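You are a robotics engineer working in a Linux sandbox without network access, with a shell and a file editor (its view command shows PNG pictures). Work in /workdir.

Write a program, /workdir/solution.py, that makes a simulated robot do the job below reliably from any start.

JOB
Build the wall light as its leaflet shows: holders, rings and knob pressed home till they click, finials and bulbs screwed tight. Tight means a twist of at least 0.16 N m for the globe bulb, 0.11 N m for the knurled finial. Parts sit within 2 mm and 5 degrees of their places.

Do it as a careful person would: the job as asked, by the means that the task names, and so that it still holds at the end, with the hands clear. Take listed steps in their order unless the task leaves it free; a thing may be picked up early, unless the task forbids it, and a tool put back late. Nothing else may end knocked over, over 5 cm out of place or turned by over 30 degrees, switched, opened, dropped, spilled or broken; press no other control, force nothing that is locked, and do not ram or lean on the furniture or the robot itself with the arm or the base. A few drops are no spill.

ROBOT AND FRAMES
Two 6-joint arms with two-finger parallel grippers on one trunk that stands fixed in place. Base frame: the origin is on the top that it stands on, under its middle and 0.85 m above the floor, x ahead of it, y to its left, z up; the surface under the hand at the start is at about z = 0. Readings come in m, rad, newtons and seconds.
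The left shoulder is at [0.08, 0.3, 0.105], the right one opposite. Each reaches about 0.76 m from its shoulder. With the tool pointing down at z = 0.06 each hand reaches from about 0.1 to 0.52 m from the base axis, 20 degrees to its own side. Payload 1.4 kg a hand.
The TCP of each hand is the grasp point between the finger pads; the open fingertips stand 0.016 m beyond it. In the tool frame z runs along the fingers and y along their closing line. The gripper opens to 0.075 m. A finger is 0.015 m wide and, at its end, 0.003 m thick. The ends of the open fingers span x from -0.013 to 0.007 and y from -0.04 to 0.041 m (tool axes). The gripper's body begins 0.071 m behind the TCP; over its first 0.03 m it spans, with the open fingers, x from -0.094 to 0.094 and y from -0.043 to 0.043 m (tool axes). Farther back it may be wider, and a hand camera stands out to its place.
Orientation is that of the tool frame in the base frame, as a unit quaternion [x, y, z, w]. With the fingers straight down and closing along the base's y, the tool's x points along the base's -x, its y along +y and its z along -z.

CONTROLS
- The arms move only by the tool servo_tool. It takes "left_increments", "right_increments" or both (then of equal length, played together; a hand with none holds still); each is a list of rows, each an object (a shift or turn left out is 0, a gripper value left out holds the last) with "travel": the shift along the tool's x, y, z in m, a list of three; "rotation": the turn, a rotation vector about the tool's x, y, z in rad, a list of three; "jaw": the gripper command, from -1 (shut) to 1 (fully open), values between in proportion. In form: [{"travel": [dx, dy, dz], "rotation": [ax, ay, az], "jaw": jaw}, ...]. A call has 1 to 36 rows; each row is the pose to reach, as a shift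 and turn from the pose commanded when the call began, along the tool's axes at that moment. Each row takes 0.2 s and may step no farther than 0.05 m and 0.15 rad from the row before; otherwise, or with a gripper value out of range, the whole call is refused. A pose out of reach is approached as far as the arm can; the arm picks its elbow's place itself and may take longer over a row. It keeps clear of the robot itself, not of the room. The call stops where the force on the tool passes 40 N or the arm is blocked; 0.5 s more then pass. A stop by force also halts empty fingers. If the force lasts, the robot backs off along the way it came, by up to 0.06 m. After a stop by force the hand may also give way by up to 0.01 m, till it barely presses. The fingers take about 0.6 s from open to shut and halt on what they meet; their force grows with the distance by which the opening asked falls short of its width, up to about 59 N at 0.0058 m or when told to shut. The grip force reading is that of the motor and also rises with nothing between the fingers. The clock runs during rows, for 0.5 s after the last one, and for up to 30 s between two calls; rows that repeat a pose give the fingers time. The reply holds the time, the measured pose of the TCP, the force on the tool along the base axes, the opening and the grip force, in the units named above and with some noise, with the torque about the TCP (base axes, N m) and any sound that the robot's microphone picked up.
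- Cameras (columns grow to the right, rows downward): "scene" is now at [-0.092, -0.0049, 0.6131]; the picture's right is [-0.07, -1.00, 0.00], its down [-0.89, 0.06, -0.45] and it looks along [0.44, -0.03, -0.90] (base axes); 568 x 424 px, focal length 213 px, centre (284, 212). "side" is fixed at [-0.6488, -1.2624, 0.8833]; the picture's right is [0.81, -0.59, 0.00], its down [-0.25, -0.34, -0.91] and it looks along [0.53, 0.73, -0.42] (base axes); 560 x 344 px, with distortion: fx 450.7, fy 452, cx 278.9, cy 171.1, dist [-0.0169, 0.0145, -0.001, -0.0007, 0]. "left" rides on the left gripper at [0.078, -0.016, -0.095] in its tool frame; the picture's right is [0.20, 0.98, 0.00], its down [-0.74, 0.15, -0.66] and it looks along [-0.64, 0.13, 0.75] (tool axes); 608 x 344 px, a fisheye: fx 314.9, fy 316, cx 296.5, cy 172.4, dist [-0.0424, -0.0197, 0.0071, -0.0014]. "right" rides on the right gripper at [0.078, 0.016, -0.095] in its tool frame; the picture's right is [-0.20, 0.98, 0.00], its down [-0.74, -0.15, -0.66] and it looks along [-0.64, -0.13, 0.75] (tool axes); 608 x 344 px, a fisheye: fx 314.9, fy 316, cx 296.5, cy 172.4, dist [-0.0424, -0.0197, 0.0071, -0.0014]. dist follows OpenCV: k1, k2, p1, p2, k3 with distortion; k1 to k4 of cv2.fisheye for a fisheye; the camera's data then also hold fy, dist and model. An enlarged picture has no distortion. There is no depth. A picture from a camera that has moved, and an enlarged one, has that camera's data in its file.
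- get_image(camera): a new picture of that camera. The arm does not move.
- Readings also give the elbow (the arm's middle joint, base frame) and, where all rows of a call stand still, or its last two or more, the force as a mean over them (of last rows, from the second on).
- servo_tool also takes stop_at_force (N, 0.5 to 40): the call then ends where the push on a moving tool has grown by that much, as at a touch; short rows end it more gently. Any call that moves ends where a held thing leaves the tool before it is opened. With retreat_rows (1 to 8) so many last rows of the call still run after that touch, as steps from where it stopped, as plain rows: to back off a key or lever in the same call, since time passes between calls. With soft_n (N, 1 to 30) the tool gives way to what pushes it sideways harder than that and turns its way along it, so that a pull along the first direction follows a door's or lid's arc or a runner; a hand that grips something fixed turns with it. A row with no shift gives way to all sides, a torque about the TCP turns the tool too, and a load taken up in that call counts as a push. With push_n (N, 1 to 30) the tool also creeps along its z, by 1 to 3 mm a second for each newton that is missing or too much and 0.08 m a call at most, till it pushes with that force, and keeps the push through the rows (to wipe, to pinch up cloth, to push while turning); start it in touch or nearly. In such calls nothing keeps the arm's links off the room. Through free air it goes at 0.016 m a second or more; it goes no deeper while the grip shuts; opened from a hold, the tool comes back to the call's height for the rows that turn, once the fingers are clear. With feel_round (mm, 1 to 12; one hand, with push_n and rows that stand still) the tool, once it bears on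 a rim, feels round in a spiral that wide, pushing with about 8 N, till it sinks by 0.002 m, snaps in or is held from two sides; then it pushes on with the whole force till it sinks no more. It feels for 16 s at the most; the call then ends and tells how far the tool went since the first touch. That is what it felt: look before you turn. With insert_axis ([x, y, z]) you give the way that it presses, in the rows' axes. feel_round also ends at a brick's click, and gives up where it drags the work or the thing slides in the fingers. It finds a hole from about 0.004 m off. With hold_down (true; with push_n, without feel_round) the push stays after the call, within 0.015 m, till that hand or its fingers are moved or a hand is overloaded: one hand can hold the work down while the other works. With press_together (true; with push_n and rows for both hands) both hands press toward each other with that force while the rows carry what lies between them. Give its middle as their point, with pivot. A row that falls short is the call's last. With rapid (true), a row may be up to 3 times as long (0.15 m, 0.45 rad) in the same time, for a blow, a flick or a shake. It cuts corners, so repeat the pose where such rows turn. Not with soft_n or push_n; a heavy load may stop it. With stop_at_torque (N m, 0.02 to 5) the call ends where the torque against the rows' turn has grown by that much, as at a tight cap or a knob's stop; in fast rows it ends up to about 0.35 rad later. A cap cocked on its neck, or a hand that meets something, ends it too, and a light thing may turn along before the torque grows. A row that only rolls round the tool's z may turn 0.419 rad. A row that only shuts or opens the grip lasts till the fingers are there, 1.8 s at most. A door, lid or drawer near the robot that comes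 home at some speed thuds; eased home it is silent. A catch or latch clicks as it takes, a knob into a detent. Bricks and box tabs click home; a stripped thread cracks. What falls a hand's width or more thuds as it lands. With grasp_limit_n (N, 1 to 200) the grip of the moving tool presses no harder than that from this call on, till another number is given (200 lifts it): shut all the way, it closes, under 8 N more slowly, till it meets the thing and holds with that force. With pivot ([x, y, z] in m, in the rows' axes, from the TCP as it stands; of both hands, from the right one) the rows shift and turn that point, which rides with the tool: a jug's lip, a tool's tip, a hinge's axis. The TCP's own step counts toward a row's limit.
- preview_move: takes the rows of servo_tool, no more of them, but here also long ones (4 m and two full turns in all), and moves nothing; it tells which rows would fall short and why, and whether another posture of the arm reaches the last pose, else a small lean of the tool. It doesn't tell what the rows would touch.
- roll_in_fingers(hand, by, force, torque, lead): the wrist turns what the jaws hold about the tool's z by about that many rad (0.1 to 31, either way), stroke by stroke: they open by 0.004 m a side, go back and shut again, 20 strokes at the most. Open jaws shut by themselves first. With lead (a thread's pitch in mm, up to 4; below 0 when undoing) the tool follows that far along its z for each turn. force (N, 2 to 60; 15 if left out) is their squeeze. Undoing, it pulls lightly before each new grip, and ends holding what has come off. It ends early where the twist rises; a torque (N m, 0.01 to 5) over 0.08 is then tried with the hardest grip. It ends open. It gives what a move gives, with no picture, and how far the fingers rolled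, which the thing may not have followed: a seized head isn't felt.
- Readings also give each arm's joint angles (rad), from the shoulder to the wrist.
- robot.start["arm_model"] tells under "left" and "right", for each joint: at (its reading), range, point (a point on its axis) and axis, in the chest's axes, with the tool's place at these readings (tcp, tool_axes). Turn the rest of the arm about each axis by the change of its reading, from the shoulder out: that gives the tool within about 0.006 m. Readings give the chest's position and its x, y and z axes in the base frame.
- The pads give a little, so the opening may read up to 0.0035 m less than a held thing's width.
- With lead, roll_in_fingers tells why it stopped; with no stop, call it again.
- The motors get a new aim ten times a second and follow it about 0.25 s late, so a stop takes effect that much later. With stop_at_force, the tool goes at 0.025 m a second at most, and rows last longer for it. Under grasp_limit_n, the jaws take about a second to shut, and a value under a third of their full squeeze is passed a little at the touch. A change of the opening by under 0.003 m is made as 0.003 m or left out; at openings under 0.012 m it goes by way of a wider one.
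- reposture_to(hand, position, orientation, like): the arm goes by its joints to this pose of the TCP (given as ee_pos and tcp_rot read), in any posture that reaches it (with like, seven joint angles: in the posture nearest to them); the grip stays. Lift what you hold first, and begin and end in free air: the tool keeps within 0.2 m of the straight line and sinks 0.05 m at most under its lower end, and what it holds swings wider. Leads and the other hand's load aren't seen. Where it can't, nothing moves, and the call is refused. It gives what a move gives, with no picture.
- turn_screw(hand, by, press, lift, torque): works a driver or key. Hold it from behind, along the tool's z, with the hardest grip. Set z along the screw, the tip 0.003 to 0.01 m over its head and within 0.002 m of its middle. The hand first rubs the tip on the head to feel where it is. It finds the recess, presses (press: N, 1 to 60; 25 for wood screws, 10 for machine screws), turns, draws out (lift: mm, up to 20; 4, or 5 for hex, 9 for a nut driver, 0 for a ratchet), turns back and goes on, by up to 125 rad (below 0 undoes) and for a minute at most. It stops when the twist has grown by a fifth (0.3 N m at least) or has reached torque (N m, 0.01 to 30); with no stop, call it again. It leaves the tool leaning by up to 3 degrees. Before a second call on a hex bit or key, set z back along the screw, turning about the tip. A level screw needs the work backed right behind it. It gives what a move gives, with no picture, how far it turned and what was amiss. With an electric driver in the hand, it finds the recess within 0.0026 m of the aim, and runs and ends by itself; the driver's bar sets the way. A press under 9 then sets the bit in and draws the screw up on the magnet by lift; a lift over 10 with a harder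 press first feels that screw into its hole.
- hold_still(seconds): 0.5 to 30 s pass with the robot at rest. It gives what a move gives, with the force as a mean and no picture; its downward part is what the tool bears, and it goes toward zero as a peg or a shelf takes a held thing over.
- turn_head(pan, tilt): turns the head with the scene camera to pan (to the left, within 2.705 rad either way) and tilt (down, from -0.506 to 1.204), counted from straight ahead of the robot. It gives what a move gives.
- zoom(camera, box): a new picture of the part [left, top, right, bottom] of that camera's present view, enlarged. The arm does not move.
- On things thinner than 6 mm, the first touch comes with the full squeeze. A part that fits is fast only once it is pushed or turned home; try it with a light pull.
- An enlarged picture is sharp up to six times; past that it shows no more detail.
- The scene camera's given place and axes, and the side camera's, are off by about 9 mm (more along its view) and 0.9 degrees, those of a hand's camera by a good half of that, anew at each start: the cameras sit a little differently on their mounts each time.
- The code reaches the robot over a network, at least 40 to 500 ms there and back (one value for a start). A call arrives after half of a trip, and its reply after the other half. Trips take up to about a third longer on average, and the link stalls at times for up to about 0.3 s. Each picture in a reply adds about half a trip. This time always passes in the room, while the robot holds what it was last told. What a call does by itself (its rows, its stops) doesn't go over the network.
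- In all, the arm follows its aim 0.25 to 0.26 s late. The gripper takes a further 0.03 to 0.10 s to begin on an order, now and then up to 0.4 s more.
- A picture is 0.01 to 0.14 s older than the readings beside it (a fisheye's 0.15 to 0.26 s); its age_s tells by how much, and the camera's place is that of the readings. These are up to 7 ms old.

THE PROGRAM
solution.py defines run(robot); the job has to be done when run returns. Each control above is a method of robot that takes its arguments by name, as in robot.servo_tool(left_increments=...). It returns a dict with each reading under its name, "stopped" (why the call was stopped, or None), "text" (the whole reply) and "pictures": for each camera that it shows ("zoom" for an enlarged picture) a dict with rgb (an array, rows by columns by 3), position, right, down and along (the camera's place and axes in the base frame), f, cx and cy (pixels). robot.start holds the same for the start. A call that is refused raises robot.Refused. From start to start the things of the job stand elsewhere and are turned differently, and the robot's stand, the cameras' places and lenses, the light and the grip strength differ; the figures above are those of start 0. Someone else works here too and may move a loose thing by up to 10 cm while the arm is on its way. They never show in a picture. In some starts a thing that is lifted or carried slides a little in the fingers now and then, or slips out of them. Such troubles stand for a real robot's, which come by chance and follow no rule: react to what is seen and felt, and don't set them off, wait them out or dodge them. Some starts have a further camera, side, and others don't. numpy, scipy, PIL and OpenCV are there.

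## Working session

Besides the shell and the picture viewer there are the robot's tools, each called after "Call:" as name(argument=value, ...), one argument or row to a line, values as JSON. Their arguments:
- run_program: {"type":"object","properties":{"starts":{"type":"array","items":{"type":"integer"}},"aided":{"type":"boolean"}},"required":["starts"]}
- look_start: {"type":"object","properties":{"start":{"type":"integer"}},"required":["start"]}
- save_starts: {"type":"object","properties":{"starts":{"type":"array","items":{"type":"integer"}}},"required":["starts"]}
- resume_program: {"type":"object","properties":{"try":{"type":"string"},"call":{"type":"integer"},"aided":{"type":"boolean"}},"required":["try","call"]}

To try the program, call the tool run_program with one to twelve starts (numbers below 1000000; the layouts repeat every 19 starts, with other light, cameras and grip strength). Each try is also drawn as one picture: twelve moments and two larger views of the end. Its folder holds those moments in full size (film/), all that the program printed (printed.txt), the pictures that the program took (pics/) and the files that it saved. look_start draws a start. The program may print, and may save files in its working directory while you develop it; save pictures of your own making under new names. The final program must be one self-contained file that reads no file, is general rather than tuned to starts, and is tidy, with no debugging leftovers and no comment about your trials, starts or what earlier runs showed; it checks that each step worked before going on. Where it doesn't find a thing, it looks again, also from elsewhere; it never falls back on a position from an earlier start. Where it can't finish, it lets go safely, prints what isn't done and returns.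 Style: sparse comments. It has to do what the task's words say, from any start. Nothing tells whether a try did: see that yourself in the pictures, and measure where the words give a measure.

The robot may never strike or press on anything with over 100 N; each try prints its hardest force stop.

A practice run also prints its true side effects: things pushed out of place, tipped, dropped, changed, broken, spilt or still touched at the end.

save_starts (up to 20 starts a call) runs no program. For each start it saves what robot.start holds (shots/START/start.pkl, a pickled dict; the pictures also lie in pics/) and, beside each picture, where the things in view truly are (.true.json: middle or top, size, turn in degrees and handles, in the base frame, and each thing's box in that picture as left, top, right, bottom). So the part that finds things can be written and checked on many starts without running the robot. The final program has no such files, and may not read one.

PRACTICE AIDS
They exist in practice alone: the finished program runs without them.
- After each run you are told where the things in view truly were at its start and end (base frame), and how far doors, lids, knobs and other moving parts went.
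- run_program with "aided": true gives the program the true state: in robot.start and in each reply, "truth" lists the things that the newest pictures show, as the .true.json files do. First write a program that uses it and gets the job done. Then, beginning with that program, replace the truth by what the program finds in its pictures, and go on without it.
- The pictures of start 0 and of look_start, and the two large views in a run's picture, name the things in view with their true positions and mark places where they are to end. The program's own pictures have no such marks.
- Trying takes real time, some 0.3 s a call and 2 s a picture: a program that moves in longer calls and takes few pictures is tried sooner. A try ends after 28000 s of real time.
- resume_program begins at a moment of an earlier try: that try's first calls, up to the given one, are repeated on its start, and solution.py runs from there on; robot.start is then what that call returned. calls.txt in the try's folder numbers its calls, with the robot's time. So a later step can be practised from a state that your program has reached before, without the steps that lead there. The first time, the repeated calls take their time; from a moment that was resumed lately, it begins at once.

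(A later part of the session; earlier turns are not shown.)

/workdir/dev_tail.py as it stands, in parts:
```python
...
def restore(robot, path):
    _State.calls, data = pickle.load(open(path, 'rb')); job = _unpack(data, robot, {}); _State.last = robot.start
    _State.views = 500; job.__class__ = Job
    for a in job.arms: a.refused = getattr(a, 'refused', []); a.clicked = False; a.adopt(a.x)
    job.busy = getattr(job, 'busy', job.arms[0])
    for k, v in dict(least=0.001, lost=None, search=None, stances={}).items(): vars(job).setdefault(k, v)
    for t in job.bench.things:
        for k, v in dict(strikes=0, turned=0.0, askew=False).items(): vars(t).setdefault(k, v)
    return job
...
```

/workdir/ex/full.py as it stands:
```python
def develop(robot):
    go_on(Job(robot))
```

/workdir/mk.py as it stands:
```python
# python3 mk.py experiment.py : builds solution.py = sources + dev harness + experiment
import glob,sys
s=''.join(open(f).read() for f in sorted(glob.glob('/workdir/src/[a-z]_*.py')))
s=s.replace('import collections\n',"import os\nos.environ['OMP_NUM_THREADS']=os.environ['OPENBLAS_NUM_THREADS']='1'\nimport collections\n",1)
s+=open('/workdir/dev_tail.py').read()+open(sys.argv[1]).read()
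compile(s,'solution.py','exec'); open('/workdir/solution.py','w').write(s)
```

```bash
cd /workdir && sed -i 's/dict(least=0.001, lost=None, search=None, stances={})/dict(least=0.001, lost=None, search=None, stances={}, shunned=[])/' dev_tail.py && cat src/d_arm.py src/e_space.py
```

```text
# -------------------------------------------------------------------- arms

class Trouble(Exception):
    pass


def fisheye_pixel(lens, d):
    r = math.hypot(d[0], d[1]) + 1e-9
    a = math.atan2(r, d[2])
    a *= 1 + sum(k * a ** (2 * i + 2) for i, k in enumerate(lens['dist']))
    return vec(lens['f'] * a * d[0] / r + lens['cx'], lens['fy'] * a * d[1] / r + lens['cy'])


class Arm:
    """Moves one arm in true coordinates; its reading errors are learnt with its own camera."""
    PLAY = vec(2.6, 0.7, 0.5, 0.7, 0.8, 1.2) * 1e-3
    DRAG = vec(4, 6, 7.5, 5.5, 5, 5) * 1e-3
    STIFF = vec(80, 80, 80, 10, 10, 10)
    # joint offsets, sag per N m, the mount's twist and the camera's twist
    USUAL = np.r_[np.zeros(6), 0, 6e-4, 1.5e-3, 4.5e-3, 0.011, 0, 0, 0, -0.004, 0, -0.014, 0, np.zeros(6)]
    DOUBT = np.r_[0.012, 0.012, 0.016, 0.05, 0.035, 0.04, 1e-6, 4e-4, 1.5e-3, 2e-3, 3e-3, 1e-6,
                  0.015, 0.011, 0.005, 0.007, 0.009, 0.01, 0.004, 0.004, 0.006, 0.006, 0.006, 0.004]

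    def __init__(self, robot, name):
        self.robot, self.name = robot, name
        self.chain = Chain(robot.start['arm_model'][name], vec(*robot.start['chest position']))
        self.lens = robot.start['pictures'][name]
        self.body = Space([rod(0 * EZ, vec(*robot.start['pictures']['scene']['position']), 0.03), drum(np.eye(4), 0.06, 0, 0.04),
                           *(s for k in (1, -1) for s in mount_solids(shift(*self.chain.base[:2] * (1, k))))])
        self.q, self.slack, self.bias = None, np.zeros(6), np.zeros(6)
        self.held, self.hold, self.gap, self.clicked, self.refused = None, None, 0.075, False, []
        self.note(robot.start)
        self.command = self.chain.fk(self.q)
        self.plain_eye = inv(self.command) @ camera_pose(self.lens)
        self.forget()

    def forget(self):
        self.sights, self.cov, self.wood = [], np.diag(self.DOUBT ** 2), WOOD
        self.adopt(self.USUAL.copy())

    def adopt(self, x):
        self.x = x
        self.mount = pose(p=self.chain.base) @ twist(x[12:18]) @ pose(p=-self.chain.base)
        self.unmount, self.eye = inv(self.mount), twist(x[18:]) @ self.plain_eye
        self.foot = shift(*apply(self.mount, self.chain.base)[:2])
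        self.stand = Space(mount_solids(self.foot))

    def note(self, reply):
        get = lambda key: reply[f'{self.name}_{key}']
        q = self.chain.ik(pose(Rotation.from_quat(get('tcp_rot')).as_matrix(), get('ee_pos')))
        self.moved_to(vec(*get('joint angles'))[self.chain.used] if q is None else q)
        self.reply, self.opening = reply, get('opening')
        self.force, self.torque = vec(*get('ft_force')), vec(*get('ft_torque'))

    def moved_to(self, q):
        if self.q is not None:
            self.slack = np.clip(self.slack + (q - self.q) / (self.PLAY + 0.001), -1, 1)
        self.q = q

    def bent(self, q, slack=0.0):
        return q + self.x[:6] + self.x[6:12] * self.chain.weight(q) - self.PLAY * slack

    def pose_at(self, q, slack=0.0):
        return self.mount @ self.chain.fk(self.bent(q, slack))

    @property
    def tool(self):
        return self.pose_at(self.q, self.slack)

    def solve(self, T, margin=0.03):
        """The joint readings at which the tool is truly at T, or None."""
        q = self.chain.ik(self.unmount @ T)
        if q is None or self.chain.margin(q - self.x[:6]) < margin - 0.02:
            return None
        q = q - self.x[:6]
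        q = q - self.x[6:12] * self.chain.weight(q)
        return q if self.chain.margin(q) >= margin else None

    def sensitivity(self, q, slack=0.0):
        """The camera's pose and its twist, about the origin, for each number of the model."""
        points, axes, T = self.chain.axes(self.bent(q, slack))
        joints = adjoint(self.mount) @ np.c_[np.cross(points, axes), axes].T
        T = self.mount @ T
        return T @ self.eye, np.c_[joints, joints * self.chain.weight(q),
                                   adjoint(self.mount @ pose(p=self.chain.base)), adjoint(T)]

    def learn(self, fit, T=None):
        """Refits the model with one more sight of a thing at T, or of the fingers."""
        floor = vec(4, 4, 4, 30, 20, 15) * 1e-4 if T is not None else vec(4, 2, 5, 20, 20, 20) * 1e-4
        weight = np.linalg.inv(4 * np.linalg.inv(fit.info + np.eye(6)) + np.diag(floor ** 2))
        self.sights.append((fit.view.q, fit.view.slack, fit.C, T, weight))
        for _ in range(3):
            H, b = np.diag(self.DOUBT ** -2.0), (self.USUAL - self.x) / self.DOUBT ** 2
            for q, slack, C, T, weight in self.sights:
                if T is None:
                    error, A = untwist(self.eye @ C), np.eye(6, 24, 18)
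                else:
                    camera, A = self.sensitivity(q, slack)
                    error, A = untwist(inv(T) @ camera @ C), adjoint(inv(T)) @ A
                H, b = H + A.T @ weight @ A, b - A.T @ weight @ error
            self.cov = np.linalg.inv(H)
            self.adopt(self.x + self.cov @ b)

    def look(self, point, radius):
        """An enlarged picture of the ball round point, with the fingers masked."""
        d = apply(inv(self.tool @ self.eye), point)
        centre = np.clip(fisheye_pixel(self.lens, d), (12, 4), (596, 340))
        half = min(max(self.lens['f'] * math.atan(radius / norm(d)), 50), 210)
        size = np.minimum((half, 0.6 * half), np.minimum(centre, vec(608, 344) - centre))
        box = [int(round(v)) for v in np.r_[centre - size, centre + size]]
        view = View(self.robot.zoom(camera=self.name, box=box)['pictures']['zoom'])
        q = self.chain.ik(view.told @ inv(self.plain_eye))
        if q is not None:
            self.moved_to(q)
        view.q, view.slack, view.wood = self.q, self.slack, self.wood
        view.T, A = self.sensitivity(self.q, self.slack)
        repeat = adjoint(self.tool) * vec(4, 4, 4, 15, 15, 15) * 1e-4
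        view.cov = A @ self.cov @ A.T + repeat @ repeat.T
        for corners in finger_hulls(self.opening):
            view.block(apply(view.T @ inv(self.eye), corners))
        return view

    @property
    def empty(self):
        return self.opening < self.held.kind.span(self.hold) - 0.007

    def load(self):
        """Points of what the fingers hold, in the tool's frame, as balls of no size."""
        if self.held:
            return np.c_[apply(self.hold, self.held.kind.rim), np.zeros(len(self.held.kind.rim))]

    def rows(self, poses, **jaw):
        moves = [untwist(inv(self.command) @ T).round(7).tolist() for T in poses]
        return {self.name + '_increments': [dict(travel=v[:3], rotation=v[3:], **jaw) for v in moves]}

    def allows(self, path, gap):
        """Would the robot's own guard let the arm run through these joint waypoints? It takes the fingers as they stand."""
        if gap is not None and gap < self.gap:
            self.open(gap)
        poses = self.spaced([q + self.bias for q in path], 0.04)
        try:
            return 'would meet' not in self.robot.preview_move(**self.rows(poses[::-1 - len(poses) // 36][::-1]))['text']
        except self.robot.Refused:
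            return True

    def play(self, poses, gap=None, **options):
        """Plays commanded poses, given as the arm reads them; tells why it stopped, if it did."""
        if gap is not None:
            self.gap = min(max(gap, 0.0), 0.075)
        for first in range(0, len(poses), 36):
            batch, jaw = poses[first:first + 36], {} if gap is None else {'jaw': self.gap / 0.0375 - 1}
            reply = self.robot.servo_tool(**self.rows(batch, **jaw), **options)
            self.command = batch[-1]
            self.note(reply)
            self.clicked |= any(sound in reply['text'].lower() for sound in ('snap', 'click'))
            stopped = reply['stopped'] or ('out of reach' if 'out of reach' in reply['text'] else None)
            if stopped:
                self.relax()
                return stopped
        return None

    def relax(self):
        """Commands the pose that the arm is in."""
        self.command = self.chain.fk(self.q + self.bias)
        try:
            self.note(self.robot.reposture_to(hand=self.name, position=self.command[:3, 3].tolist(), orientation=Rotation
                                              .from_matrix(self.command[:3, :3]).as_quat().tolist()))
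        except self.robot.Refused:
            pass

    def spaced(self, path, pace, turn=0.14):
        """Rows along joint waypoints, easing in and out."""
        path = [self.chain.ik(self.command)] + list(path)
        fine = np.array([path[0]] + [a + (b - a) * s for a, b in zip(path, path[1:])
                                     for s in np.linspace(0, 1, 2 + int(abs(b - a).max() / 0.02))[1:]])
        poses = [self.chain.fk(q) for q in fine]
        steps = [max(norm(B[:3, 3] - A[:3, 3]) / pace, norm(rot_of(A, B)) / turn) for A, B in zip(poses, poses[1:])]
        done = np.r_[0, np.cumsum(steps)] + 1e-9 * np.arange(len(poses))
        widths = [0.5] + [1] * math.ceil(done[-1] - 1.4) + [0.6, 0.3] if done[-1] > 1.4 else [1] * math.ceil(done[-1])
        marks = np.cumsum(widths) / sum(widths) * done[-1]
        return [self.chain.fk([np.interp(m, done, column) for column in fine.T]) for m in marks]

    def follow(self, path, rest=1, **options):
        """Runs through joint waypoints, leading the last one by the joints' drag."""
        last = path[-1] - ([self.q] + path)[-2]
        way = np.where(abs(last) > 0.03, np.sign(last), 0)
        self.slack = np.where(way, way, self.slack)
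        rows = self.spaced(path[:-1] + [path[-1] + self.bias + self.DRAG * way], 0.04)
        stopped = self.play(rows + rows[-1:] * rest, **options)
        return stopped or self.arrived(path[-1], way, 0.7)

    def arrived(self, goal, way, gain):
        """Learns the sag from a move through free air, unless something has held the arm back."""
        if abs(goal - self.q).max() > 0.06:
            self.relax()
            return 'held back'
        self.bias = (self.bias + gain * abs(way) * (goal - self.q)).clip(-0.04, 0.04)
        return None

    def glide(self, *poses, pace=0.012, turn=0.14, forces=(), free=True, rest=1, **options):
        """Moves in straight lines through true poses, leading each joint by its drag; at each it may press with a force."""
        start, at, path, way = self.tool, self.q, [], np.zeros(6)
        for goal, force in itertools.zip_longest(poses, forces):
            count = 1 + int(max(norm(goal[:3, 3] - start[:3, 3]) / 0.008, norm(rot_of(start, goal)) / 0.06))
            for k in range(count):
                want = self.solve(blend(start, goal, (k + 1) / count), 0.0)
                if want is None:
                    return 'out of reach'
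                want = want + self.PLAY * self.slack
                want = want + self.PLAY * (np.clip(self.slack + (want - self.q) / 0.001, -1, 1) - self.slack)
                way = np.where(abs(want - at) > 0.0008, np.sign(want - at), 0)
                path.append(want + self.bias + self.DRAG * way)
                at = np.where(way, want, at)
            if force is not None:
                path.append(path[-1] + self.pressing(want, force))
            start = goal
        rows = self.spaced(path, pace, turn)
        stopped = self.play(rows + rows[-1:] * rest, **options)
        return stopped or (self.arrived(want, way, 0.6) if free else None)

    def pressing(self, q, force):
        """How far beyond q the joints are to be commanded to press with this force."""
        return force @ self.chain.jacobian(q)[:3] / self.STIFF

    def let_up(self):
        """Stops pressing; in two steps, since the readings change as the links unbend."""
        for _ in range(2):
            self.glide(self.tool, free=False)

    def settle(self, T, tolerance, point=0 * EZ, tries=4):
        """Brings a point of the tool to within tolerance, sideways, of where it is at T."""
        for _ in range(tries):
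            off = apply(self.tool, point) - apply(T, point)
            if norm(off[:2]) < tolerance and abs(off[2]) < 0.0015 and norm(rot_of(self.tool, T)) < 0.008:
                break
            self.glide(T, rest=0)

    def grip(self, squeeze):
        self.play([self.command] * 2, 0.0, grasp_limit_n=squeeze)

    def open(self, gap):
        if abs(gap - self.gap) > 0.002:
            self.play([self.command], gap)


# --------------------------------------------------------------- clearance

def solid(T, half, round_xy=0.0, round_all=0.0, weight=1.0, wall=2.0):
    """A rounded box or tube; the gap to it counts weight times, so that floors may be neared."""
    return np.r_[T[:3, :3].ravel(), T[:3, 3], half, round_xy, round_all, weight, wall / 2]


def slab(T, low, high, weight=1.0):
    return solid(T @ pose(p=(vec(*low) + high) / 2), (vec(*high) - low) / 2, weight=weight)


def drum(T, r, low, high, weight=1.0, wall=2.0):
    return solid(T @ shift(z=(low + high) / 2), (0, 0, (high - low) / 2), r, 0, weight, wall)


def rod(a, b, r):
    return solid(along_axis(b - a + 1e-9, (a + b) / 2), (0, 0, norm(b - a) / 2), 0, r)


def finger_points():
    points = []
    for z in (15.5, 12, 8, 3, -4, -13, -22, -33, -46, -60):
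        back = np.interp(z, (-60, -45, 15.5), (-94, -62, -10))
        thick = np.interp(z, (-60, -41, -13, 13), (27, 19.5, 7.8, 3.2))
        for x in np.linspace(back, 6.5, 4 + int((6.5 - back) / 20)):
            points += [(x, y, z, np.interp(z, (-60, -13, 8), (8, 2.5, 0))) for y in (0, thick)]
    return mm(*points)


FINGER = finger_points()
HAND = mm(*[(x, y, -86, 15) for x in (-80, -56, -32, -8) for y in (-29, 0, 29)],
          *[(-44, 0, z, 36) for z in (-122, -150, -178)], *[(x, -0.1 * x, -122 + 0.1 * x, 15) for x in (5, 25, 45, 65)],
          (88, -16, -112, 20))


class Space:
    """Solids to keep clear of."""
    FAR = 0.04

    def __init__(self, solids):
        s = np.array(solids, np.float32)
        self.turn, self.centre, self.half = s[:, :9].reshape(-1, 3, 3), s[:, 9:12], s[:, 12:15]
        self.round_xy, self.round_all, self.weight, self.wall = s[:, 15:].T
        size = self.half + self.round_all[:, None] + np.outer(self.round_xy, (1, 1, 0))
        size = (abs(self.turn) @ size[..., None])[..., 0] + self.FAR
        self.low, self.high = self.centre - size, self.centre + size

    def gap(self, balls):
        """The least gap to any of these balls (x, y, z, radius), up to FAR."""
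        p, r = balls[:, :3].astype(np.float32), balls[:, 3:].astype(np.float32)
        near = np.flatnonzero(((p + r).max(0) > self.low).all(1) & ((p - r).min(0) < self.high).all(1))
        if not len(near):
            return self.FAR
        d = abs((p - self.centre[near, None]) @ self.turn[near]) - self.half[near, None]
        x, y, z = d[..., 0], d[..., 1], d[..., 2]
        flat = np.hypot(np.maximum(x, 0), np.maximum(y, 0)) + np.minimum(np.maximum(x, y), 0) - self.round_xy[near, None]
        flat = abs(flat + self.wall[near, None]) - self.wall[near, None]
        d = np.hypot(np.maximum(flat, 0), np.maximum(z, 0)) + np.minimum(np.maximum(flat, z), 0) - r.T
        return min(self.FAR, float(((d.min(1) - self.round_all[near]) * self.weight[near]).min()))

    def hides(self, eye, point, radius=0.006):
        return self.gap(np.c_[np.linspace(eye, point + 0.022 * unit(eye - point), 14), np.full(14, radius)]) < 0

    def hand_gap(self, arm, q, opening, load=None, T=None):
        """The gap round the arm at q, where its tool is at T, with load's balls (in the tool's frame) in its fingers."""
        frames = _, elbow, wrist, centre, told = arm.chain.frames(q)
        T = arm.pose_at(q) if T is None else T
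        motor = centre + 0.062 * cross(unit(centre - wrist), heading(math.pi / 2 - arm.chain.side * q[0]))
        fore = apply(T @ inv(told), [motor, centre, *wrist + np.outer((0, 0.25, 0.5), elbow - wrist)])
        balls = hand_balls(arm, T, opening, load)
        hand, fingers = balls[:len(HAND)], balls[len(HAND):]
        return min(guard_gap(arm, frames, opening), arm.stand.gap(hand + (0, 0, 0, 0.01)), self.gap(fingers),
                   self.gap(np.concatenate([hand, np.column_stack([fore, (0.04,) * 5])])))


def hand_balls(arm, T, opening, load=None):
    tips = FINGER + (0, opening / 2, 0, 0)
    balls = np.concatenate([HAND * (1, arm.chain.side, 1, 1), tips, tips * (1, -1, 1, 1)] + ([] if load is None else [load]))
    balls[:, :3] = apply(T, balls[:, :3])
    return balls


def mount_solids(foot):
    return [drum(foot, 0.05, 0, 0.14), slab(foot, mm(-35, -101, 0), mm(35, 101, 55))]


def guard_gap(arm, frames, opening):
    """Roughly the room left till the robot's own guard, which goes by the readings, stops the hand."""
    shoulder, elbow, _, _, T = frames
    x, y, _ = T[:3, 3] - 0.07 * T[:3, 2]
    if math.hypot(x - arm.chain.base[0], abs(y) - abs(arm.chain.base[1])) > 0.26 and math.hypot(x, y) > 0.22:
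        return Space.FAR
    balls, upper = hand_balls(arm, T, opening), elbow - shoulder
    d = balls[:, :3] - shoulder
    d -= np.outer(np.clip(d @ upper / (upper @ upper), 0, 1), upper)
    gap = min((np.linalg.norm(d, axis=1) - balls[:, 3]).min() - 0.03, arm.body.gap(balls))
    return Space.FAR if gap > 0.035 else 0.8 * gap


def arm_solids(arm):
    shoulder, elbow, wrist, centre, T = arm.chain.frames(arm.q + arm.x[:6])
    p, T = apply(arm.mount, [shoulder, elbow, wrist, centre]), arm.mount @ T
    return [rod(a, b, 0.045) for a, b in zip(p, p[1:])] + [
        slab(T, mm(-94, -62, -170), mm(8, 62, -45)), slab(T, mm(-62, -58, -45), mm(8, 58, 16)),
        slab(T, mm(0, -35, -135), mm(107, 35, -93))]


def tucked(waist):
    return vec(waist, -0.1, 1.55, 1.3, math.pi / 2, 0)


def route(arm, space, goal, opening, load=None, margin=0.02):
    """Joint waypoints from where the arm is to goal, or None."""
    start, levers = arm.q, vec(0.4, 0.45, 0.35, 0.24, 0.2, 0.12)
    length = lambda a, b: norm((a - b) * levers)
    ends = [(q, min(margin, space.hand_gap(arm, q, opening, load)) - 0.001) for q in (start, goal)]
    known = {}

    def clear(a, b):
        key = a.tobytes(), b.tobytes()
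        if key not in known:
            steps = np.linspace(0, 1, 2 + int(length(a, b) / 0.008))
            known[key] = all(
                space.hand_gap(arm, q, opening, load) >= min(margin, *(g + 0.2 * length(q, e) for e, g in ends))
                for q in (a + s * (b - a) for s in np.r_[steps[::7], steps]))
        return known[key]

    def exits(q):
        T = arm.pose_at(q)
        lifts = [arm.solve(S, -0.3) for h in (0.03, 0.07) for S in (shift(z=h) @ T, T @ shift(z=-h))]
        lifts = [np.clip(v, arm.chain.low + 0.03, arm.chain.high - 0.03) for v in lifts if v is not None]
        raised = [q - vec(0, a, b, 0, 0, 0) for a, b in ((0.12, 0), (0.28, 0), (0, 0.2), (0.15, 0.3))]
        return [q] + [v for v in lifts + raised + [tucked(q[0])] if arm.chain.margin(v) > 0.02]

    rng = np.random.default_rng(0)
    outs, ins = exits(start), exits(goal)
    middles = [tucked((start[0] + goal[0]) / 2) + rng.normal(size=6) * (0.3, 0.3, 0.3, 0.3, 0.4, 0.7) for _ in range(8)]
    paths = [[start, a, b, goal] for a in outs for b in ins]
    detours = [[start, a, m, b, goal] for m in middles if arm.chain.margin(m) > 0.05 for a in outs for b in ins]
    for group in (paths, detours):
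        for path in sorted(group, key=lambda p: sum(length(a, b) + 0.01 * (a is not b) for a, b in zip(p, p[1:]))):
            if all(a is b or clear(a, b) for a, b in zip(path, path[1:])):
                return [b for a, b in zip(path, path[1:]) if a is not b]
    return None
```

```bash
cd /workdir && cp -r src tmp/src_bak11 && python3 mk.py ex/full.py
```

```text
(no output)
```

Call:
run_program(
  starts=[95,96,98,99,101,102,113,119,130,131,129,116],
)

```text
start 95: the program ran to its end; ended at 2704 s after 1249 calls; force stops 0; side effects: none; picture: runs/048_start95/film.png
truly, at the start (base frame, m): light backboard middle [0.351, -0.002, 0.027], turned -78.0 degrees; rosette middle [0.328, 0.198, 0.011], turned 145.0 degrees; amber shade middle [0.238, -0.224, 0.012], turned -90.0 degrees; rosette middle [0.305, 0.297, 0.011], turned 105.0 degrees; amber shade middle [0.238, -0.312, 0.012], turned -90.0 degrees; rosette middle [0.236, 0.198, 0.011], turned -114.0 degrees; amber shade middle [0.238, -0.4, 0.012], turned -90.0 degrees; cover plate middle [0.408, 0.29, 0.013], turned -90.0 degrees; lamp holder middle [0.09, 0.153, 0.013], turned 66.0 degrees; shade ring middle [0.312, -0.231, 0.013], turned -163.0 degrees; globe bulb middle [0.428, -0.226, 0.024], turned 28.0 degrees; lamp holder middle [0.158, 0.361, 0.013], turned 125.0 degrees; shade ring middle [0.337, -0.3, 0.013], turned -175.0 degrees; globe bulb middle [0.396, -0.308, 0.042], turned -90.0 degrees; lamp holder middle [0.235, 0.318, 0.031], turned -90.0 degrees; shade ring middle [0.323, -0.409, 0.013], turned 26.0 degrees
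truly, at the end (base frame, m): light backboard middle [0.351, -0.001, 0.027], turned -78.0 degrees; rosette middle [0.363, 0.002, 0.05], turned 127.0 degrees; amber shade middle [0.364, 0.001, 0.063], turned 162.0 degrees; rosette middle [0.347, 0.079, 0.05], turned 29.0 degrees; amber shade middle [0.347, 0.08, 0.063], turned -2.0 degrees; rosette middle [0.381, -0.077, 0.05], turned 49.0 degrees; amber shade middle [0.381, -0.077, 0.063], turned 73.0 degrees; cover plate middle [0.364, 0.002, 0.036], turned -78.0 degrees; lamp holder middle [0.364, 0.001, 0.048], turned -166.0 degrees; shade ring middle [0.347, 0.08, 0.067], turned -121.0 degrees; globe bulb middle [0.364, 0.001, 0.092], turned 154.0 degrees; lamp holder middle [0.381, -0.077, 0.048], turned 77.0 degrees; shade ring middle [0.381, -0.077, 0.067], turned -133.0 degrees; globe bulb middle [0.347, 0.08, 0.092], turned -13.0 degrees; lamp holder middle [0.347, 0.08, 0.048], turned -136.0 degrees; shade ring middle [0.364, 0.001, 0.067], turned 159.0 degrees
left: []

start 96: the program ran to its end; ended at 2396 s after 1131 calls; force stops 0; side effects: none; picture: runs/048_start96/film.png
truly, at the start (base frame, m): light backboard middle [0.291, 0.291, 0.027], turned 20.0 degrees; rosette middle [0.305, 0.505, 0.011], turned -90.0 degrees; amber shade middle [0.238, 0.076, 0.012], turned -90.0 degrees; rosette middle [0.305, 0.583, 0.011], turned -90.0 degrees; amber shade middle [0.238, -0.012, 0.012], turned -90.0 degrees; rosette middle [0.293, 0.651, 0.011], turned 57.0 degrees; amber shade middle [0.238, -0.1, 0.012], turned -90.0 degrees; cover plate middle [0.408, 0.59, 0.013], turned -90.0 degrees; lamp holder middle [0.175, 0.675, 0.012], turned -175.0 degrees; shade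 ring middle [0.304, 0.069, 0.013], turned -25.0 degrees; globe bulb middle [0.421, 0.088, 0.025], turned 95.0 degrees; lamp holder middle [0.136, 0.461, 0.013], turned -38.0 degrees; shade ring middle [0.318, -0.004, 0.013], turned -90.0 degrees; globe bulb middle [0.418, -0.012, 0.03], turned 14.0 degrees; lamp holder middle [0.06, 0.608, 0.013], turned -165.0 degrees; shade ring middle [0.313, -0.106, 0.013], turned 127.0 degrees
truly, at the end (base frame, m): light backboard middle [0.291, 0.291, 0.027], turned 20.0 degrees; rosette middle [0.212, 0.276, 0.05], turned -130.0 degrees; amber shade middle [0.286, 0.304, 0.063], turned -40.0 degrees; rosette middle [0.286, 0.304, 0.05], turned -130.0 degrees; amber shade middle [0.21, 0.277, 0.063], turned -41.0 degrees; rosette middle [0.361, 0.331, 0.05], turned -29.0 degrees; amber shade middle [0.362, 0.331, 0.063], turned 4.0 degrees; cover plate middle [0.286, 0.303, 0.036], turned -160.0 degrees; lamp holder middle [0.286, 0.303, 0.048], turned 130.0 degrees; shade ring middle [0.286, 0.303, 0.067], turned 23.0 degrees; globe bulb middle [0.211, 0.276, 0.092], turned 161.0 degrees; lamp holder middle [0.211, 0.276, 0.048], turned 151.0 degrees; shade ring middle [0.211, 0.276, 0.067], turned -56.0 degrees; globe bulb middle [0.361, 0.331, 0.092], turned -180.0 degrees; lamp holder middle [0.361, 0.331, 0.048], turned -175.0 degrees; shade ring middle [0.361, 0.331, 0.067], turned -138.0 degrees
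left: []

start 98: the program ran to its end; ended at 2232 s after 1039 calls; force stops 0; side effects: none; picture: runs/048_start98/film.png
truly, at the start (base frame, m): light backboard middle [0.278, 0.305, 0.027], turned 25.0 degrees; rosette middle [0.238, 0.616, 0.011], turned -106.0 degrees; amber shade middle [0.238, 0.076, 0.012], turned -90.0 degrees; rosette middle [0.305, 0.583, 0.011], turned -90.0 degrees; amber shade middle [0.238, -0.012, 0.012], turned -90.0 degrees; rosette middle [0.305, 0.661, 0.011], turned -90.0 degrees; amber shade middle [0.238, -0.1, 0.012], turned -90.0 degrees; cover plate middle [0.408, 0.59, 0.013], turned -90.0 degrees; lamp holder middle [0.105, 0.454, 0.012], turned 166.0 degrees; shade ring middle [0.318, 0.076, 0.013], turned -90.0 degrees; globe bulb middle [0.397, 0.102, 0.03], turned 79.0 degrees; lamp holder middle [0.234, 0.49, 0.017], turned -49.0 degrees; shade ring middle [0.329, -0.028, 0.013], turned 74.0 degrees; globe bulb middle [0.396, -0.008, 0.042], turned -90.0 degrees; lamp holder middle [0.118, 0.5, 0.012], turned 39.0 degrees; shade ring middle [0.34, 0.027, 0.013], turned 88.0 degrees
truly, at the end (base frame, m): light backboard middle [0.278, 0.305, 0.027], turned 24.0 degrees; rosette middle [0.199, 0.285, 0.05], turned -141.0 degrees; amber shade middle [0.272, 0.317, 0.063], turned -36.0 degrees; rosette middle [0.272, 0.317, 0.05], turned -125.0 degrees; amber shade middle [0.2, 0.284, 0.063], turned -35.0 degrees; rosette middle [0.346, 0.35, 0.05], turned -96.0 degrees; amber shade middle [0.346, 0.35, 0.063], turned 9.0 degrees; cover plate middle [0.272, 0.317, 0.036], turned -156.0 degrees; lamp holder middle [0.272, 0.317, 0.048], turned 96.0 degrees; shade ring middle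 [0.272, 0.317, 0.067], turned -6.0 degrees; globe bulb middle [0.272, 0.317, 0.092], turned -144.0 degrees; lamp holder middle [0.345, 0.35, 0.048], turned -175.0 degrees; shade ring middle [0.2, 0.284, 0.067], turned -172.0 degrees; globe bulb middle [0.2, 0.284, 0.092], turned -61.0 degrees; lamp holder middle [0.2, 0.284, 0.048], turned -107.0 degrees; shade ring middle [0.345, 0.35, 0.067], turned 128.0 degrees
left: []

start 99: the program ran to its end; ended at 2667 s after 1232 calls; force stops 0; side effects: none; picture: runs/048_start99/film.png
truly, at the start (base frame, m): light backboard middle [0.294, 0.285, 0.027], turned 158.0 degrees; rosette middle [0.305, 0.505, 0.011], turned -90.0 degrees; amber shade middle [0.238, 0.076, 0.012], turned -90.0 degrees; rosette middle [0.305, 0.583, 0.011], turned -90.0 degrees; amber shade middle [0.238, -0.012, 0.012], turned -90.0 degrees; rosette middle [0.305, 0.661, 0.011], turned -90.0 degrees; amber shade middle [0.238, -0.1, 0.012], turned -90.0 degrees; cover plate middle [0.408, 0.59, 0.013], turned -90.0 degrees; lamp holder middle [0.114, 0.481, 0.013], turned -175.0 degrees; shade ring middle [0.318, 0.076, 0.013], turned -90.0 degrees; globe bulb middle [0.365, 0.111, 0.024], turned -166.0 degrees; lamp holder middle [0.18, 0.448, 0.013], turned -75.0 degrees; shade ring middle [0.324, 0.01, 0.013], turned -96.0 degrees; globe bulb middle [0.354, 0.049, 0.024], turned 160.0 degrees; lamp holder middle [0.095, 0.599, 0.013], turned -38.0 degrees; shade ring middle [0.309, -0.093, 0.013], turned -135.0 degrees
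truly, at the end (base frame, m): light backboard middle [0.295, 0.285, 0.027], turned 158.0 degrees; rosette middle [0.364, 0.244, 0.05], turned -156.0 degrees; amber shade middle [0.289, 0.274, 0.063], turned -37.0 degrees; rosette middle [0.29, 0.273, 0.05], turned -155.0 degrees; amber shade middle [0.364, 0.243, 0.063], turned -37.0 degrees; rosette middle [0.215, 0.304, 0.05], turned 160.0 degrees; amber shade middle [0.215, 0.303, 0.063], turned 8.0 degrees; cover plate middle [0.29, 0.273, 0.036], turned 158.0 degrees; lamp holder middle [0.29, 0.273, 0.048], turned 95.0 degrees; shade ring middle [0.216, 0.303, 0.067], turned -22.0 degrees; globe bulb middle [0.29, 0.273, 0.092], turned -136.0 degrees; lamp holder middle [0.216, 0.303, 0.048], turned -168.0 degrees; shade ring middle [0.364, 0.243, 0.067], turned 17.0 degrees; globe bulb middle [0.364, 0.243, 0.092], turned -103.0 degrees; lamp holder middle [0.364, 0.243, 0.048], turned 137.0 degrees; shade ring middle [0.29, 0.273, 0.067], turned -172.0 degrees
left: []

start 101: the program ran to its end; ended at 2442 s after 1278 calls; force stops 0; side effects: none; picture: runs/048_start101/film.png
truly, at the start (base frame, m): light backboard middle [0.289, 0.291, 0.027], turned 8.0 degrees; rosette middle [0.305, 0.505, 0.011], turned -90.0 degrees; amber shade middle [0.238, 0.076, 0.012], turned -90.0 degrees; rosette middle [0.305, 0.583, 0.011], turned -90.0 degrees; amber shade middle [0.238, -0.012, 0.012], turned -90.0 degrees; rosette middle [0.305, 0.661, 0.011], turned -90.0 degrees; amber shade middle [0.238, -0.1, 0.012], turned -90.0 degrees; cover plate middle [0.408, 0.59, 0.013], turned -90.0 degrees; lamp holder middle [0.155, 0.712, 0.013], turned -87.0 degrees; shade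 ring middle [0.332, 0.025, 0.013], turned 109.0 degrees; globe bulb middle [0.395, 0.1, 0.03], turned -44.0 degrees; lamp holder middle [0.139, 0.641, 0.013], turned -126.0 degrees; shade ring middle [0.332, -0.031, 0.013], turned 104.0 degrees; globe bulb middle [0.421, 0.023, 0.024], turned 92.0 degrees; lamp holder middle [0.096, 0.481, 0.013], turned 56.0 degrees; shade ring middle [0.318, -0.084, 0.013], turned -90.0 degrees
truly, at the end (base frame, m): light backboard middle [0.289, 0.292, 0.027], turned 8.0 degrees; rosette middle [0.287, 0.306, 0.05], turned -127.0 degrees; amber shade middle [0.287, 0.306, 0.063], turned -38.0 degrees; rosette middle [0.366, 0.317, 0.05], turned -141.0 degrees; amber shade middle [0.207, 0.294, 0.063], turned -20.0 degrees; rosette middle [0.208, 0.294, 0.05], turned -142.0 degrees; amber shade middle [0.365, 0.317, 0.063], turned 2.0 degrees; cover plate middle [0.288, 0.305, 0.036], turned -172.0 degrees; lamp holder middle [0.287, 0.305, 0.048], turned 93.0 degrees; shade ring middle [0.207, 0.294, 0.067], turned 177.0 degrees; globe bulb middle [0.207, 0.294, 0.092], turned -132.0 degrees; lamp holder middle [0.366, 0.316, 0.048], turned 109.0 degrees; shade ring middle [0.287, 0.305, 0.067], turned -174.0 degrees; globe bulb middle [0.287, 0.305, 0.092], turned 179.0 degrees; lamp holder middle [0.207, 0.294, 0.048], turned 86.0 degrees; shade ring middle [0.366, 0.316, 0.067], turned -111.0 degrees
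left: []

start 102: the program ran to its end; ended at 2518 s after 1094 calls; force stops 0; side effects: none; picture: runs/048_start102/film.png
truly, at the start (base frame, m): light backboard middle [0.309, 0.286, 0.027], turned -147.0 degrees; rosette middle [0.278, 0.485, 0.011], turned -133.0 degrees; amber shade middle [0.241, 0.088, 0.012], turned -92.0 degrees; rosette middle [0.305, 0.583, 0.011], turned -90.0 degrees; amber shade middle [0.239, 0.0, 0.012], turned -92.0 degrees; rosette middle [0.338, 0.66, 0.011], turned 176.0 degrees; amber shade middle [0.236, -0.088, 0.012], turned -92.0 degrees; cover plate middle [0.408, 0.59, 0.013], turned -90.0 degrees; lamp holder middle [0.225, 0.549, 0.018], turned 52.0 degrees; shade ring middle [0.321, 0.085, 0.013], turned -92.0 degrees; globe bulb middle [0.429, 0.074, 0.024], turned 22.0 degrees; lamp holder middle [0.118, 0.468, 0.013], turned 164.0 degrees; shade ring middle [0.319, 0.005, 0.013], turned -92.0 degrees; globe bulb middle [0.397, -0.001, 0.042], turned -92.0 degrees; lamp holder middle [0.125, 0.602, 0.013], turned 94.0 degrees; shade ring middle [0.316, -0.075, 0.013], turned -92.0 degrees
truly, at the end (base frame, m): light backboard middle [0.308, 0.286, 0.027], turned -147.0 degrees; rosette middle [0.315, 0.274, 0.05], turned -175.0 degrees; amber shade middle [0.382, 0.318, 0.063], turned -43.0 degrees; rosette middle [0.382, 0.319, 0.05], turned -146.0 degrees; amber shade middle [0.315, 0.275, 0.063], turned -43.0 degrees; rosette middle [0.248, 0.231, 0.05], turned 61.0 degrees; amber shade middle [0.248, 0.232, 0.063], turned 0.0 degrees; cover plate middle [0.315, 0.275, 0.036], turned -146.0 degrees; lamp holder middle [0.248, 0.231, 0.048], turned 68.0 degrees; shade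 ring middle [0.383, 0.319, 0.067], turned -44.0 degrees; globe bulb middle [0.316, 0.275, 0.092], turned 112.0 degrees; lamp holder middle [0.383, 0.319, 0.048], turned -175.0 degrees; shade ring middle [0.316, 0.275, 0.067], turned 30.0 degrees; globe bulb middle [0.383, 0.319, 0.092], turned -87.0 degrees; lamp holder middle [0.316, 0.275, 0.048], turned 78.0 degrees; shade ring middle [0.248, 0.231, 0.067], turned -147.0 degrees
left: []

start 113: the program ran to its end; ended at 2193 s after 1031 calls; force stops 0; side effects: none; picture: runs/048_start113/film.png
truly, at the start (base frame, m): light backboard middle [0.286, 0.313, 0.027], turned -156.0 degrees; rosette middle [0.305, 0.505, 0.011], turned -90.0 degrees; amber shade middle [0.243, 0.1, 0.012], turned -92.0 degrees; rosette middle [0.305, 0.583, 0.011], turned -90.0 degrees; amber shade middle [0.24, 0.012, 0.012], turned -92.0 degrees; rosette middle [0.305, 0.661, 0.011], turned -90.0 degrees; amber shade middle [0.237, -0.076, 0.012], turned -92.0 degrees; cover plate middle [0.408, 0.59, 0.013], turned -90.0 degrees; lamp holder middle [0.166, 0.593, 0.013], turned -95.0 degrees; shade ring middle [0.32, 0.122, 0.013], turned -80.0 degrees; globe bulb middle [0.401, 0.095, 0.042], turned -92.0 degrees; lamp holder middle [0.069, 0.669, 0.013], turned 110.0 degrees; shade ring middle [0.336, 0.039, 0.013], turned 116.0 degrees; globe bulb middle [0.398, 0.011, 0.042], turned -92.0 degrees; lamp holder middle [0.099, 0.53, 0.013], turned 52.0 degrees; shade ring middle [0.306, -0.046, 0.013], turned -156.0 degrees
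truly, at the end (base frame, m): light backboard middle [0.286, 0.313, 0.027], turned -156.0 degrees; rosette middle [0.365, 0.334, 0.05], turned -111.0 degrees; amber shade middle [0.364, 0.333, 0.063], turned -37.0 degrees; rosette middle [0.291, 0.301, 0.05], turned -110.0 degrees; amber shade middle [0.291, 0.301, 0.063], turned -24.0 degrees; rosette middle [0.218, 0.268, 0.05], turned -153.0 degrees; amber shade middle [0.217, 0.268, 0.063], turned -9.0 degrees; cover plate middle [0.291, 0.301, 0.036], turned -156.0 degrees; lamp holder middle [0.218, 0.268, 0.048], turned 88.0 degrees; shade ring middle [0.291, 0.301, 0.067], turned 18.0 degrees; globe bulb middle [0.364, 0.334, 0.092], turned -68.0 degrees; lamp holder middle [0.291, 0.301, 0.048], turned 89.0 degrees; shade ring middle [0.218, 0.268, 0.067], turned -101.0 degrees; globe bulb middle [0.291, 0.301, 0.092], turned -53.0 degrees; lamp holder middle [0.364, 0.334, 0.048], turned 74.0 degrees; shade ring middle [0.364, 0.334, 0.067], turned -89.0 degrees
left: []

start 119: the program ran to its end; ended at 2266 s after 1008 calls; force stops 0; side effects: none; picture: runs/048_start119/film.png
truly, at the start (base frame, m): light backboard middle [0.344, 0.2, 0.027], turned -97.0 degrees; rosette middle [0.305, 0.405, 0.011], turned -90.0 degrees; amber shade middle [0.238, -0.024, 0.012], turned -90.0 degrees; rosette middle [0.305, 0.483, 0.011], turned -90.0 degrees; amber shade middle [0.238, -0.112, 0.012], turned -90.0 degrees; rosette middle [0.273, 0.575, 0.011], turned -16.0 degrees; amber shade middle [0.238, -0.2, 0.012], turned -90.0 degrees; cover plate middle [0.408, 0.49, 0.013], turned -90.0 degrees; lamp holder middle [0.149, 0.496, 0.013], turned 176.0 degrees; shade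 ring middle [0.318, -0.024, 0.013], turned -90.0 degrees; globe bulb middle [0.396, -0.024, 0.042], turned -90.0 degrees; lamp holder middle [0.088, 0.527, 0.013], turned -116.0 degrees; shade ring middle [0.333, -0.079, 0.013], turned 8.0 degrees; globe bulb middle [0.396, -0.108, 0.042], turned -90.0 degrees; lamp holder middle [0.128, 0.39, 0.013], turned -80.0 degrees; shade ring middle [0.318, -0.184, 0.013], turned -90.0 degrees
truly, at the end (base frame, m): light backboard middle [0.345, 0.201, 0.027], turned -97.0 degrees; rosette middle [0.369, 0.279, 0.05], turned -83.0 degrees; amber shade middle [0.369, 0.278, 0.063], turned 7.0 degrees; rosette middle [0.358, 0.2, 0.05], turned 128.0 degrees; amber shade middle [0.357, 0.199, 0.063], turned -172.0 degrees; rosette middle [0.347, 0.119, 0.05], turned -127.0 degrees; amber shade middle [0.349, 0.119, 0.063], turned -67.0 degrees; cover plate middle [0.359, 0.2, 0.036], turned 82.0 degrees; lamp holder middle [0.358, 0.199, 0.048], turned 50.0 degrees; shade ring middle [0.368, 0.278, 0.067], turned 36.0 degrees; globe bulb middle [0.368, 0.278, 0.092], turned -51.0 degrees; lamp holder middle [0.368, 0.278, 0.048], turned -178.0 degrees; shade ring middle [0.358, 0.199, 0.067], turned 160.0 degrees; globe bulb middle [0.358, 0.199, 0.092], turned -159.0 degrees; lamp holder middle [0.348, 0.12, 0.048], turned 137.0 degrees; shade ring middle [0.348, 0.12, 0.067], turned -39.0 degrees
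left: []

start 130: the program ran to its end; ended at 1120 s after 499 calls; force stops 0; side effects: tester was pushed out of place; charger was pushed out of place; picture: runs/048_start130/film.png
truly, at the start (base frame, m): light backboard middle [0.348, 0.301, 0.027], turned -89.0 degrees; rosette middle [0.304, 0.486, 0.011], turned -48.0 degrees; amber shade middle [0.238, 0.076, 0.012], turned -90.0 degrees; rosette middle [0.305, 0.583, 0.011], turned -90.0 degrees; amber shade middle [0.238, -0.012, 0.012], turned -90.0 degrees; rosette middle [0.321, 0.688, 0.011], turned -47.0 degrees; amber shade middle [0.238, -0.1, 0.012], turned -90.0 degrees; cover plate middle [0.408, 0.59, 0.013], turned -90.0 degrees; lamp holder middle [0.103, 0.478, 0.013], turned -54.0 degrees; shade ring middle [0.317, 0.1, 0.013], turned -45.0 degrees; globe bulb middle [0.396, 0.076, 0.042], turned -90.0 degrees; lamp holder middle [0.085, 0.642, 0.013], turned 18.0 degrees; shade ring middle [0.336, 0.011, 0.013], turned -12.0 degrees; globe bulb middle [0.434, -0.035, 0.024], turned -95.0 degrees; lamp holder middle [0.135, 0.55, 0.013], turned -156.0 degrees; shade ring middle [0.331, -0.056, 0.013], turned 39.0 degrees
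truly, at the end (base frame, m): light backboard middle [0.348, 0.301, 0.027], turned -89.0 degrees; rosette middle [0.361, 0.3, 0.05], turned 113.0 degrees; amber shade middle [0.238, 0.076, 0.012], turned -90.0 degrees; rosette middle [0.36, 0.381, 0.05], turned -45.0 degrees; amber shade middle [0.238, -0.012, 0.012], turned -90.0 degrees; rosette middle [0.443, 0.502, 0.04], turned -83.0 degrees; amber shade middle [0.238, -0.1, 0.012], turned -90.0 degrees; cover plate middle [0.362, 0.302, 0.036], turned 91.0 degrees; lamp holder middle [0.361, 0.301, 0.048], turned 177.0 degrees; shade ring middle [0.317, 0.1, 0.013], turned -45.0 degrees; globe bulb middle [0.396, 0.076, 0.042], turned -90.0 degrees; lamp holder middle [0.36, 0.381, 0.048], turned -176.0 degrees; shade ring middle [0.336, 0.011, 0.013], turned -12.0 degrees; globe bulb middle [0.434, -0.035, 0.024], turned -95.0 degrees; lamp holder middle [0.363, 0.221, 0.048], turned 171.0 degrees; shade ring middle [0.331, -0.056, 0.013], turned 39.0 degrees
no rosette is to be found
left: ['1 x rosette', '3 x shade', '3 x ring', '3 x bulb', '1 x knob']

start 131: the program ran to its end; ended at 675 s after 316 calls; force stops 0; side effects: none; picture: runs/048_start131/film.png
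truly, at the start (base frame, m): light backboard middle [0.308, 0.086, 0.027], turned -60.0 degrees; rosette middle [0.326, 0.29, 0.011], turned 142.0 degrees; amber shade middle [0.238, -0.124, 0.012], turned -90.0 degrees; rosette middle [0.24, 0.431, 0.011], turned 117.0 degrees; amber shade middle [0.238, -0.212, 0.012], turned -90.0 degrees; rosette middle [0.332, 0.443, 0.011], turned -4.0 degrees; amber shade middle [0.238, -0.3, 0.012], turned -90.0 degrees; cover plate middle [0.408, 0.39, 0.013], turned -90.0 degrees; lamp holder middle [0.082, 0.436, 0.012], turned 152.0 degrees; shade ring middle [0.326, -0.133, 0.013], turned 71.0 degrees; globe bulb middle [0.396, -0.124, 0.042], turned -90.0 degrees; lamp holder middle [0.137, 0.283, 0.012], turned -18.0 degrees; shade ring middle [0.301, -0.19, 0.013], turned 167.0 degrees; globe bulb middle [0.437, -0.221, 0.024], turned 3.0 degrees; lamp holder middle [0.078, 0.516, 0.013], turned 8.0 degrees; shade ring middle [0.312, -0.309, 0.013], turned 23.0 degrees
truly, at the end (base frame, m): light backboard middle [0.308, 0.086, 0.027], turned -60.0 degrees; rosette middle [0.326, 0.29, 0.011], turned 142.0 degrees; amber shade middle [0.238, -0.124, 0.012], turned -90.0 degrees; rosette middle [0.24, 0.431, 0.011], turned 117.0 degrees; amber shade middle [0.238, -0.212, 0.012], turned -90.0 degrees; rosette middle [0.332, 0.443, 0.011], turned -4.0 degrees; amber shade middle [0.238, -0.3, 0.012], turned -90.0 degrees; cover plate middle [0.408, 0.39, 0.013], turned -90.0 degrees; lamp holder middle [0.319, 0.092, 0.048], turned -10.0 degrees; shade ring middle [0.326, -0.133, 0.013], turned 71.0 degrees; globe bulb middle [0.396, -0.124, 0.042], turned -90.0 degrees; lamp holder middle [0.137, 0.283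, 0.012], turned -18.0 degrees; shade ring middle [0.301, -0.19, 0.013], turned 167.0 degrees; globe bulb middle [0.437, -0.221, 0.024], turned 3.0 degrees; lamp holder middle [0.279, 0.162, 0.048], turned 146.0 degrees; shade ring middle [0.312, -0.309, 0.013], turned 23.0 degrees
no holder is to be found
left: ['1 x holder', '1 x plate', '2 x finial', '3 x rosette', '3 x shade', '3 x ring', '3 x bulb', '1 x knob']

start 129: the program ran to its end; ended at 2177 s after 1079 calls; force stops 0; side effects: none; picture: runs/048_start129/film.png
truly, at the start (base frame, m): light backboard middle [0.31, 0.053, 0.027], turned -8.0 degrees; rosette middle [0.28, 0.249, 0.011], turned 179.0 degrees; amber shade middle [0.241, -0.156, 0.012], turned -88.0 degrees; rosette middle [0.241, 0.38, 0.011], turned 59.0 degrees; amber shade middle [0.245, -0.244, 0.012], turned -88.0 degrees; rosette middle [0.322, 0.346, 0.011], turned 104.0 degrees; amber shade middle [0.249, -0.332, 0.012], turned -88.0 degrees; cover plate middle [0.408, 0.34, 0.013], turned -90.0 degrees; lamp holder middle [0.178, 0.205, 0.013], turned -78.0 degrees; shade ring middle [0.33, -0.134, 0.013], turned 32.0 degrees; globe bulb middle [0.399, -0.149, 0.042], turned -88.0 degrees; lamp holder middle [0.235, 0.308, 0.031], turned -90.0 degrees; shade ring middle [0.345, -0.201, 0.013], turned -90.0 degrees; globe bulb middle [0.403, -0.233, 0.042], turned -88.0 degrees; lamp holder middle [0.113, 0.482, 0.012], turned -27.0 degrees; shade ring middle [0.345, -0.322, 0.013], turned 137.0 degrees
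truly, at the end (base frame, m): light backboard middle [0.31, 0.053, 0.027], turned -8.0 degrees; rosette middle [0.391, 0.054, 0.05], turned -175.0 degrees; amber shade middle [0.311, 0.065, 0.063], turned -53.0 degrees; rosette middle [0.311, 0.066, 0.05], turned 6.0 degrees; amber shade middle [0.232, 0.077, 0.063], turned -81.0 degrees; rosette middle [0.232, 0.077, 0.05], turned 81.0 degrees; amber shade middle [0.39, 0.054, 0.063], turned 38.0 degrees; cover plate middle [0.311, 0.066, 0.036], turned 172.0 degrees; lamp holder middle [0.39, 0.055, 0.048], turned -109.0 degrees; shade ring middle [0.232, 0.077, 0.067], turned -37.0 degrees; globe bulb middle [0.311, 0.066, 0.092], turned -57.0 degrees; lamp holder middle [0.232, 0.077, 0.048], turned -144.0 degrees; shade ring middle [0.391, 0.055, 0.067], turned -9.0 degrees; globe bulb middle [0.232, 0.077, 0.092], turned -45.0 degrees; lamp holder middle [0.311, 0.066, 0.048], turned -132.0 degrees; shade ring middle [0.311, 0.066, 0.067], turned -171.0 degrees
left: []

start 116: the program ran to its end; ended at 3008 s after 1251 calls; force stops 0; side effects: none; picture: runs/048_start116/film.png
truly, at the start (base frame, m): light backboard middle [0.273, 0.103, 0.027], turned -51.0 degrees; rosette middle [0.305, 0.305, 0.011], turned -90.0 degrees; amber shade middle [0.235, -0.122, 0.012], turned -90.0 degrees; rosette middle [0.289, 0.38, 0.011], turned 10.0 degrees; amber shade middle [0.235, -0.21, 0.012], turned -90.0 degrees; rosette middle [0.305, 0.461, 0.011], turned -90.0 degrees; amber shade middle [0.235, -0.298, 0.012], turned -90.0 degrees; cover plate middle [0.408, 0.39, 0.013], turned -90.0 degrees; lamp holder middle [0.228, 0.416, 0.018], turned -167.0 degrees; shade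 ring middle [0.327, -0.098, 0.013], turned 94.0 degrees; globe bulb middle [0.429, -0.147, 0.025], turned -22.0 degrees; lamp holder middle [0.133, 0.402, 0.012], turned -39.0 degrees; shade ring middle [0.3, -0.174, 0.013], turned 8.0 degrees; globe bulb middle [0.424, -0.232, 0.024], turned 0.0 degrees; lamp holder middle [0.144, 0.504, 0.013], turned -127.0 degrees; shade ring middle [0.3, -0.26, 0.013], turned -143.0 degrees
truly, at the end (base frame, m): light backboard middle [0.273, 0.101, 0.027], turned -52.0 degrees; rosette middle [0.233, 0.172, 0.05], turned -126.0 degrees; amber shade middle [0.232, 0.173, 0.063], turned -173.0 degrees; rosette middle [0.332, 0.047, 0.05], turned -53.0 degrees; amber shade middle [0.283, 0.11, 0.063], turned -156.0 degrees; rosette middle [0.284, 0.109, 0.05], turned -170.0 degrees; amber shade middle [0.333, 0.047, 0.063], turned 123.0 degrees; cover plate middle [0.283, 0.108, 0.036], turned 128.0 degrees; lamp holder middle [0.283, 0.109, 0.048], turned -140.0 degrees; shade ring middle [0.233, 0.172, 0.067], turned 128.0 degrees; globe bulb middle [0.333, 0.046, 0.092], turned -113.0 degrees; lamp holder middle [0.233, 0.172, 0.048], turned -92.0 degrees; shade ring middle [0.283, 0.109, 0.067], turned 33.0 degrees; globe bulb middle [0.283, 0.109, 0.092], turned 46.0 degrees; lamp holder middle [0.333, 0.046, 0.048], turned 62.0 degrees; shade ring middle [0.332, 0.047, 0.067], turned -86.0 degrees
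left: []
```

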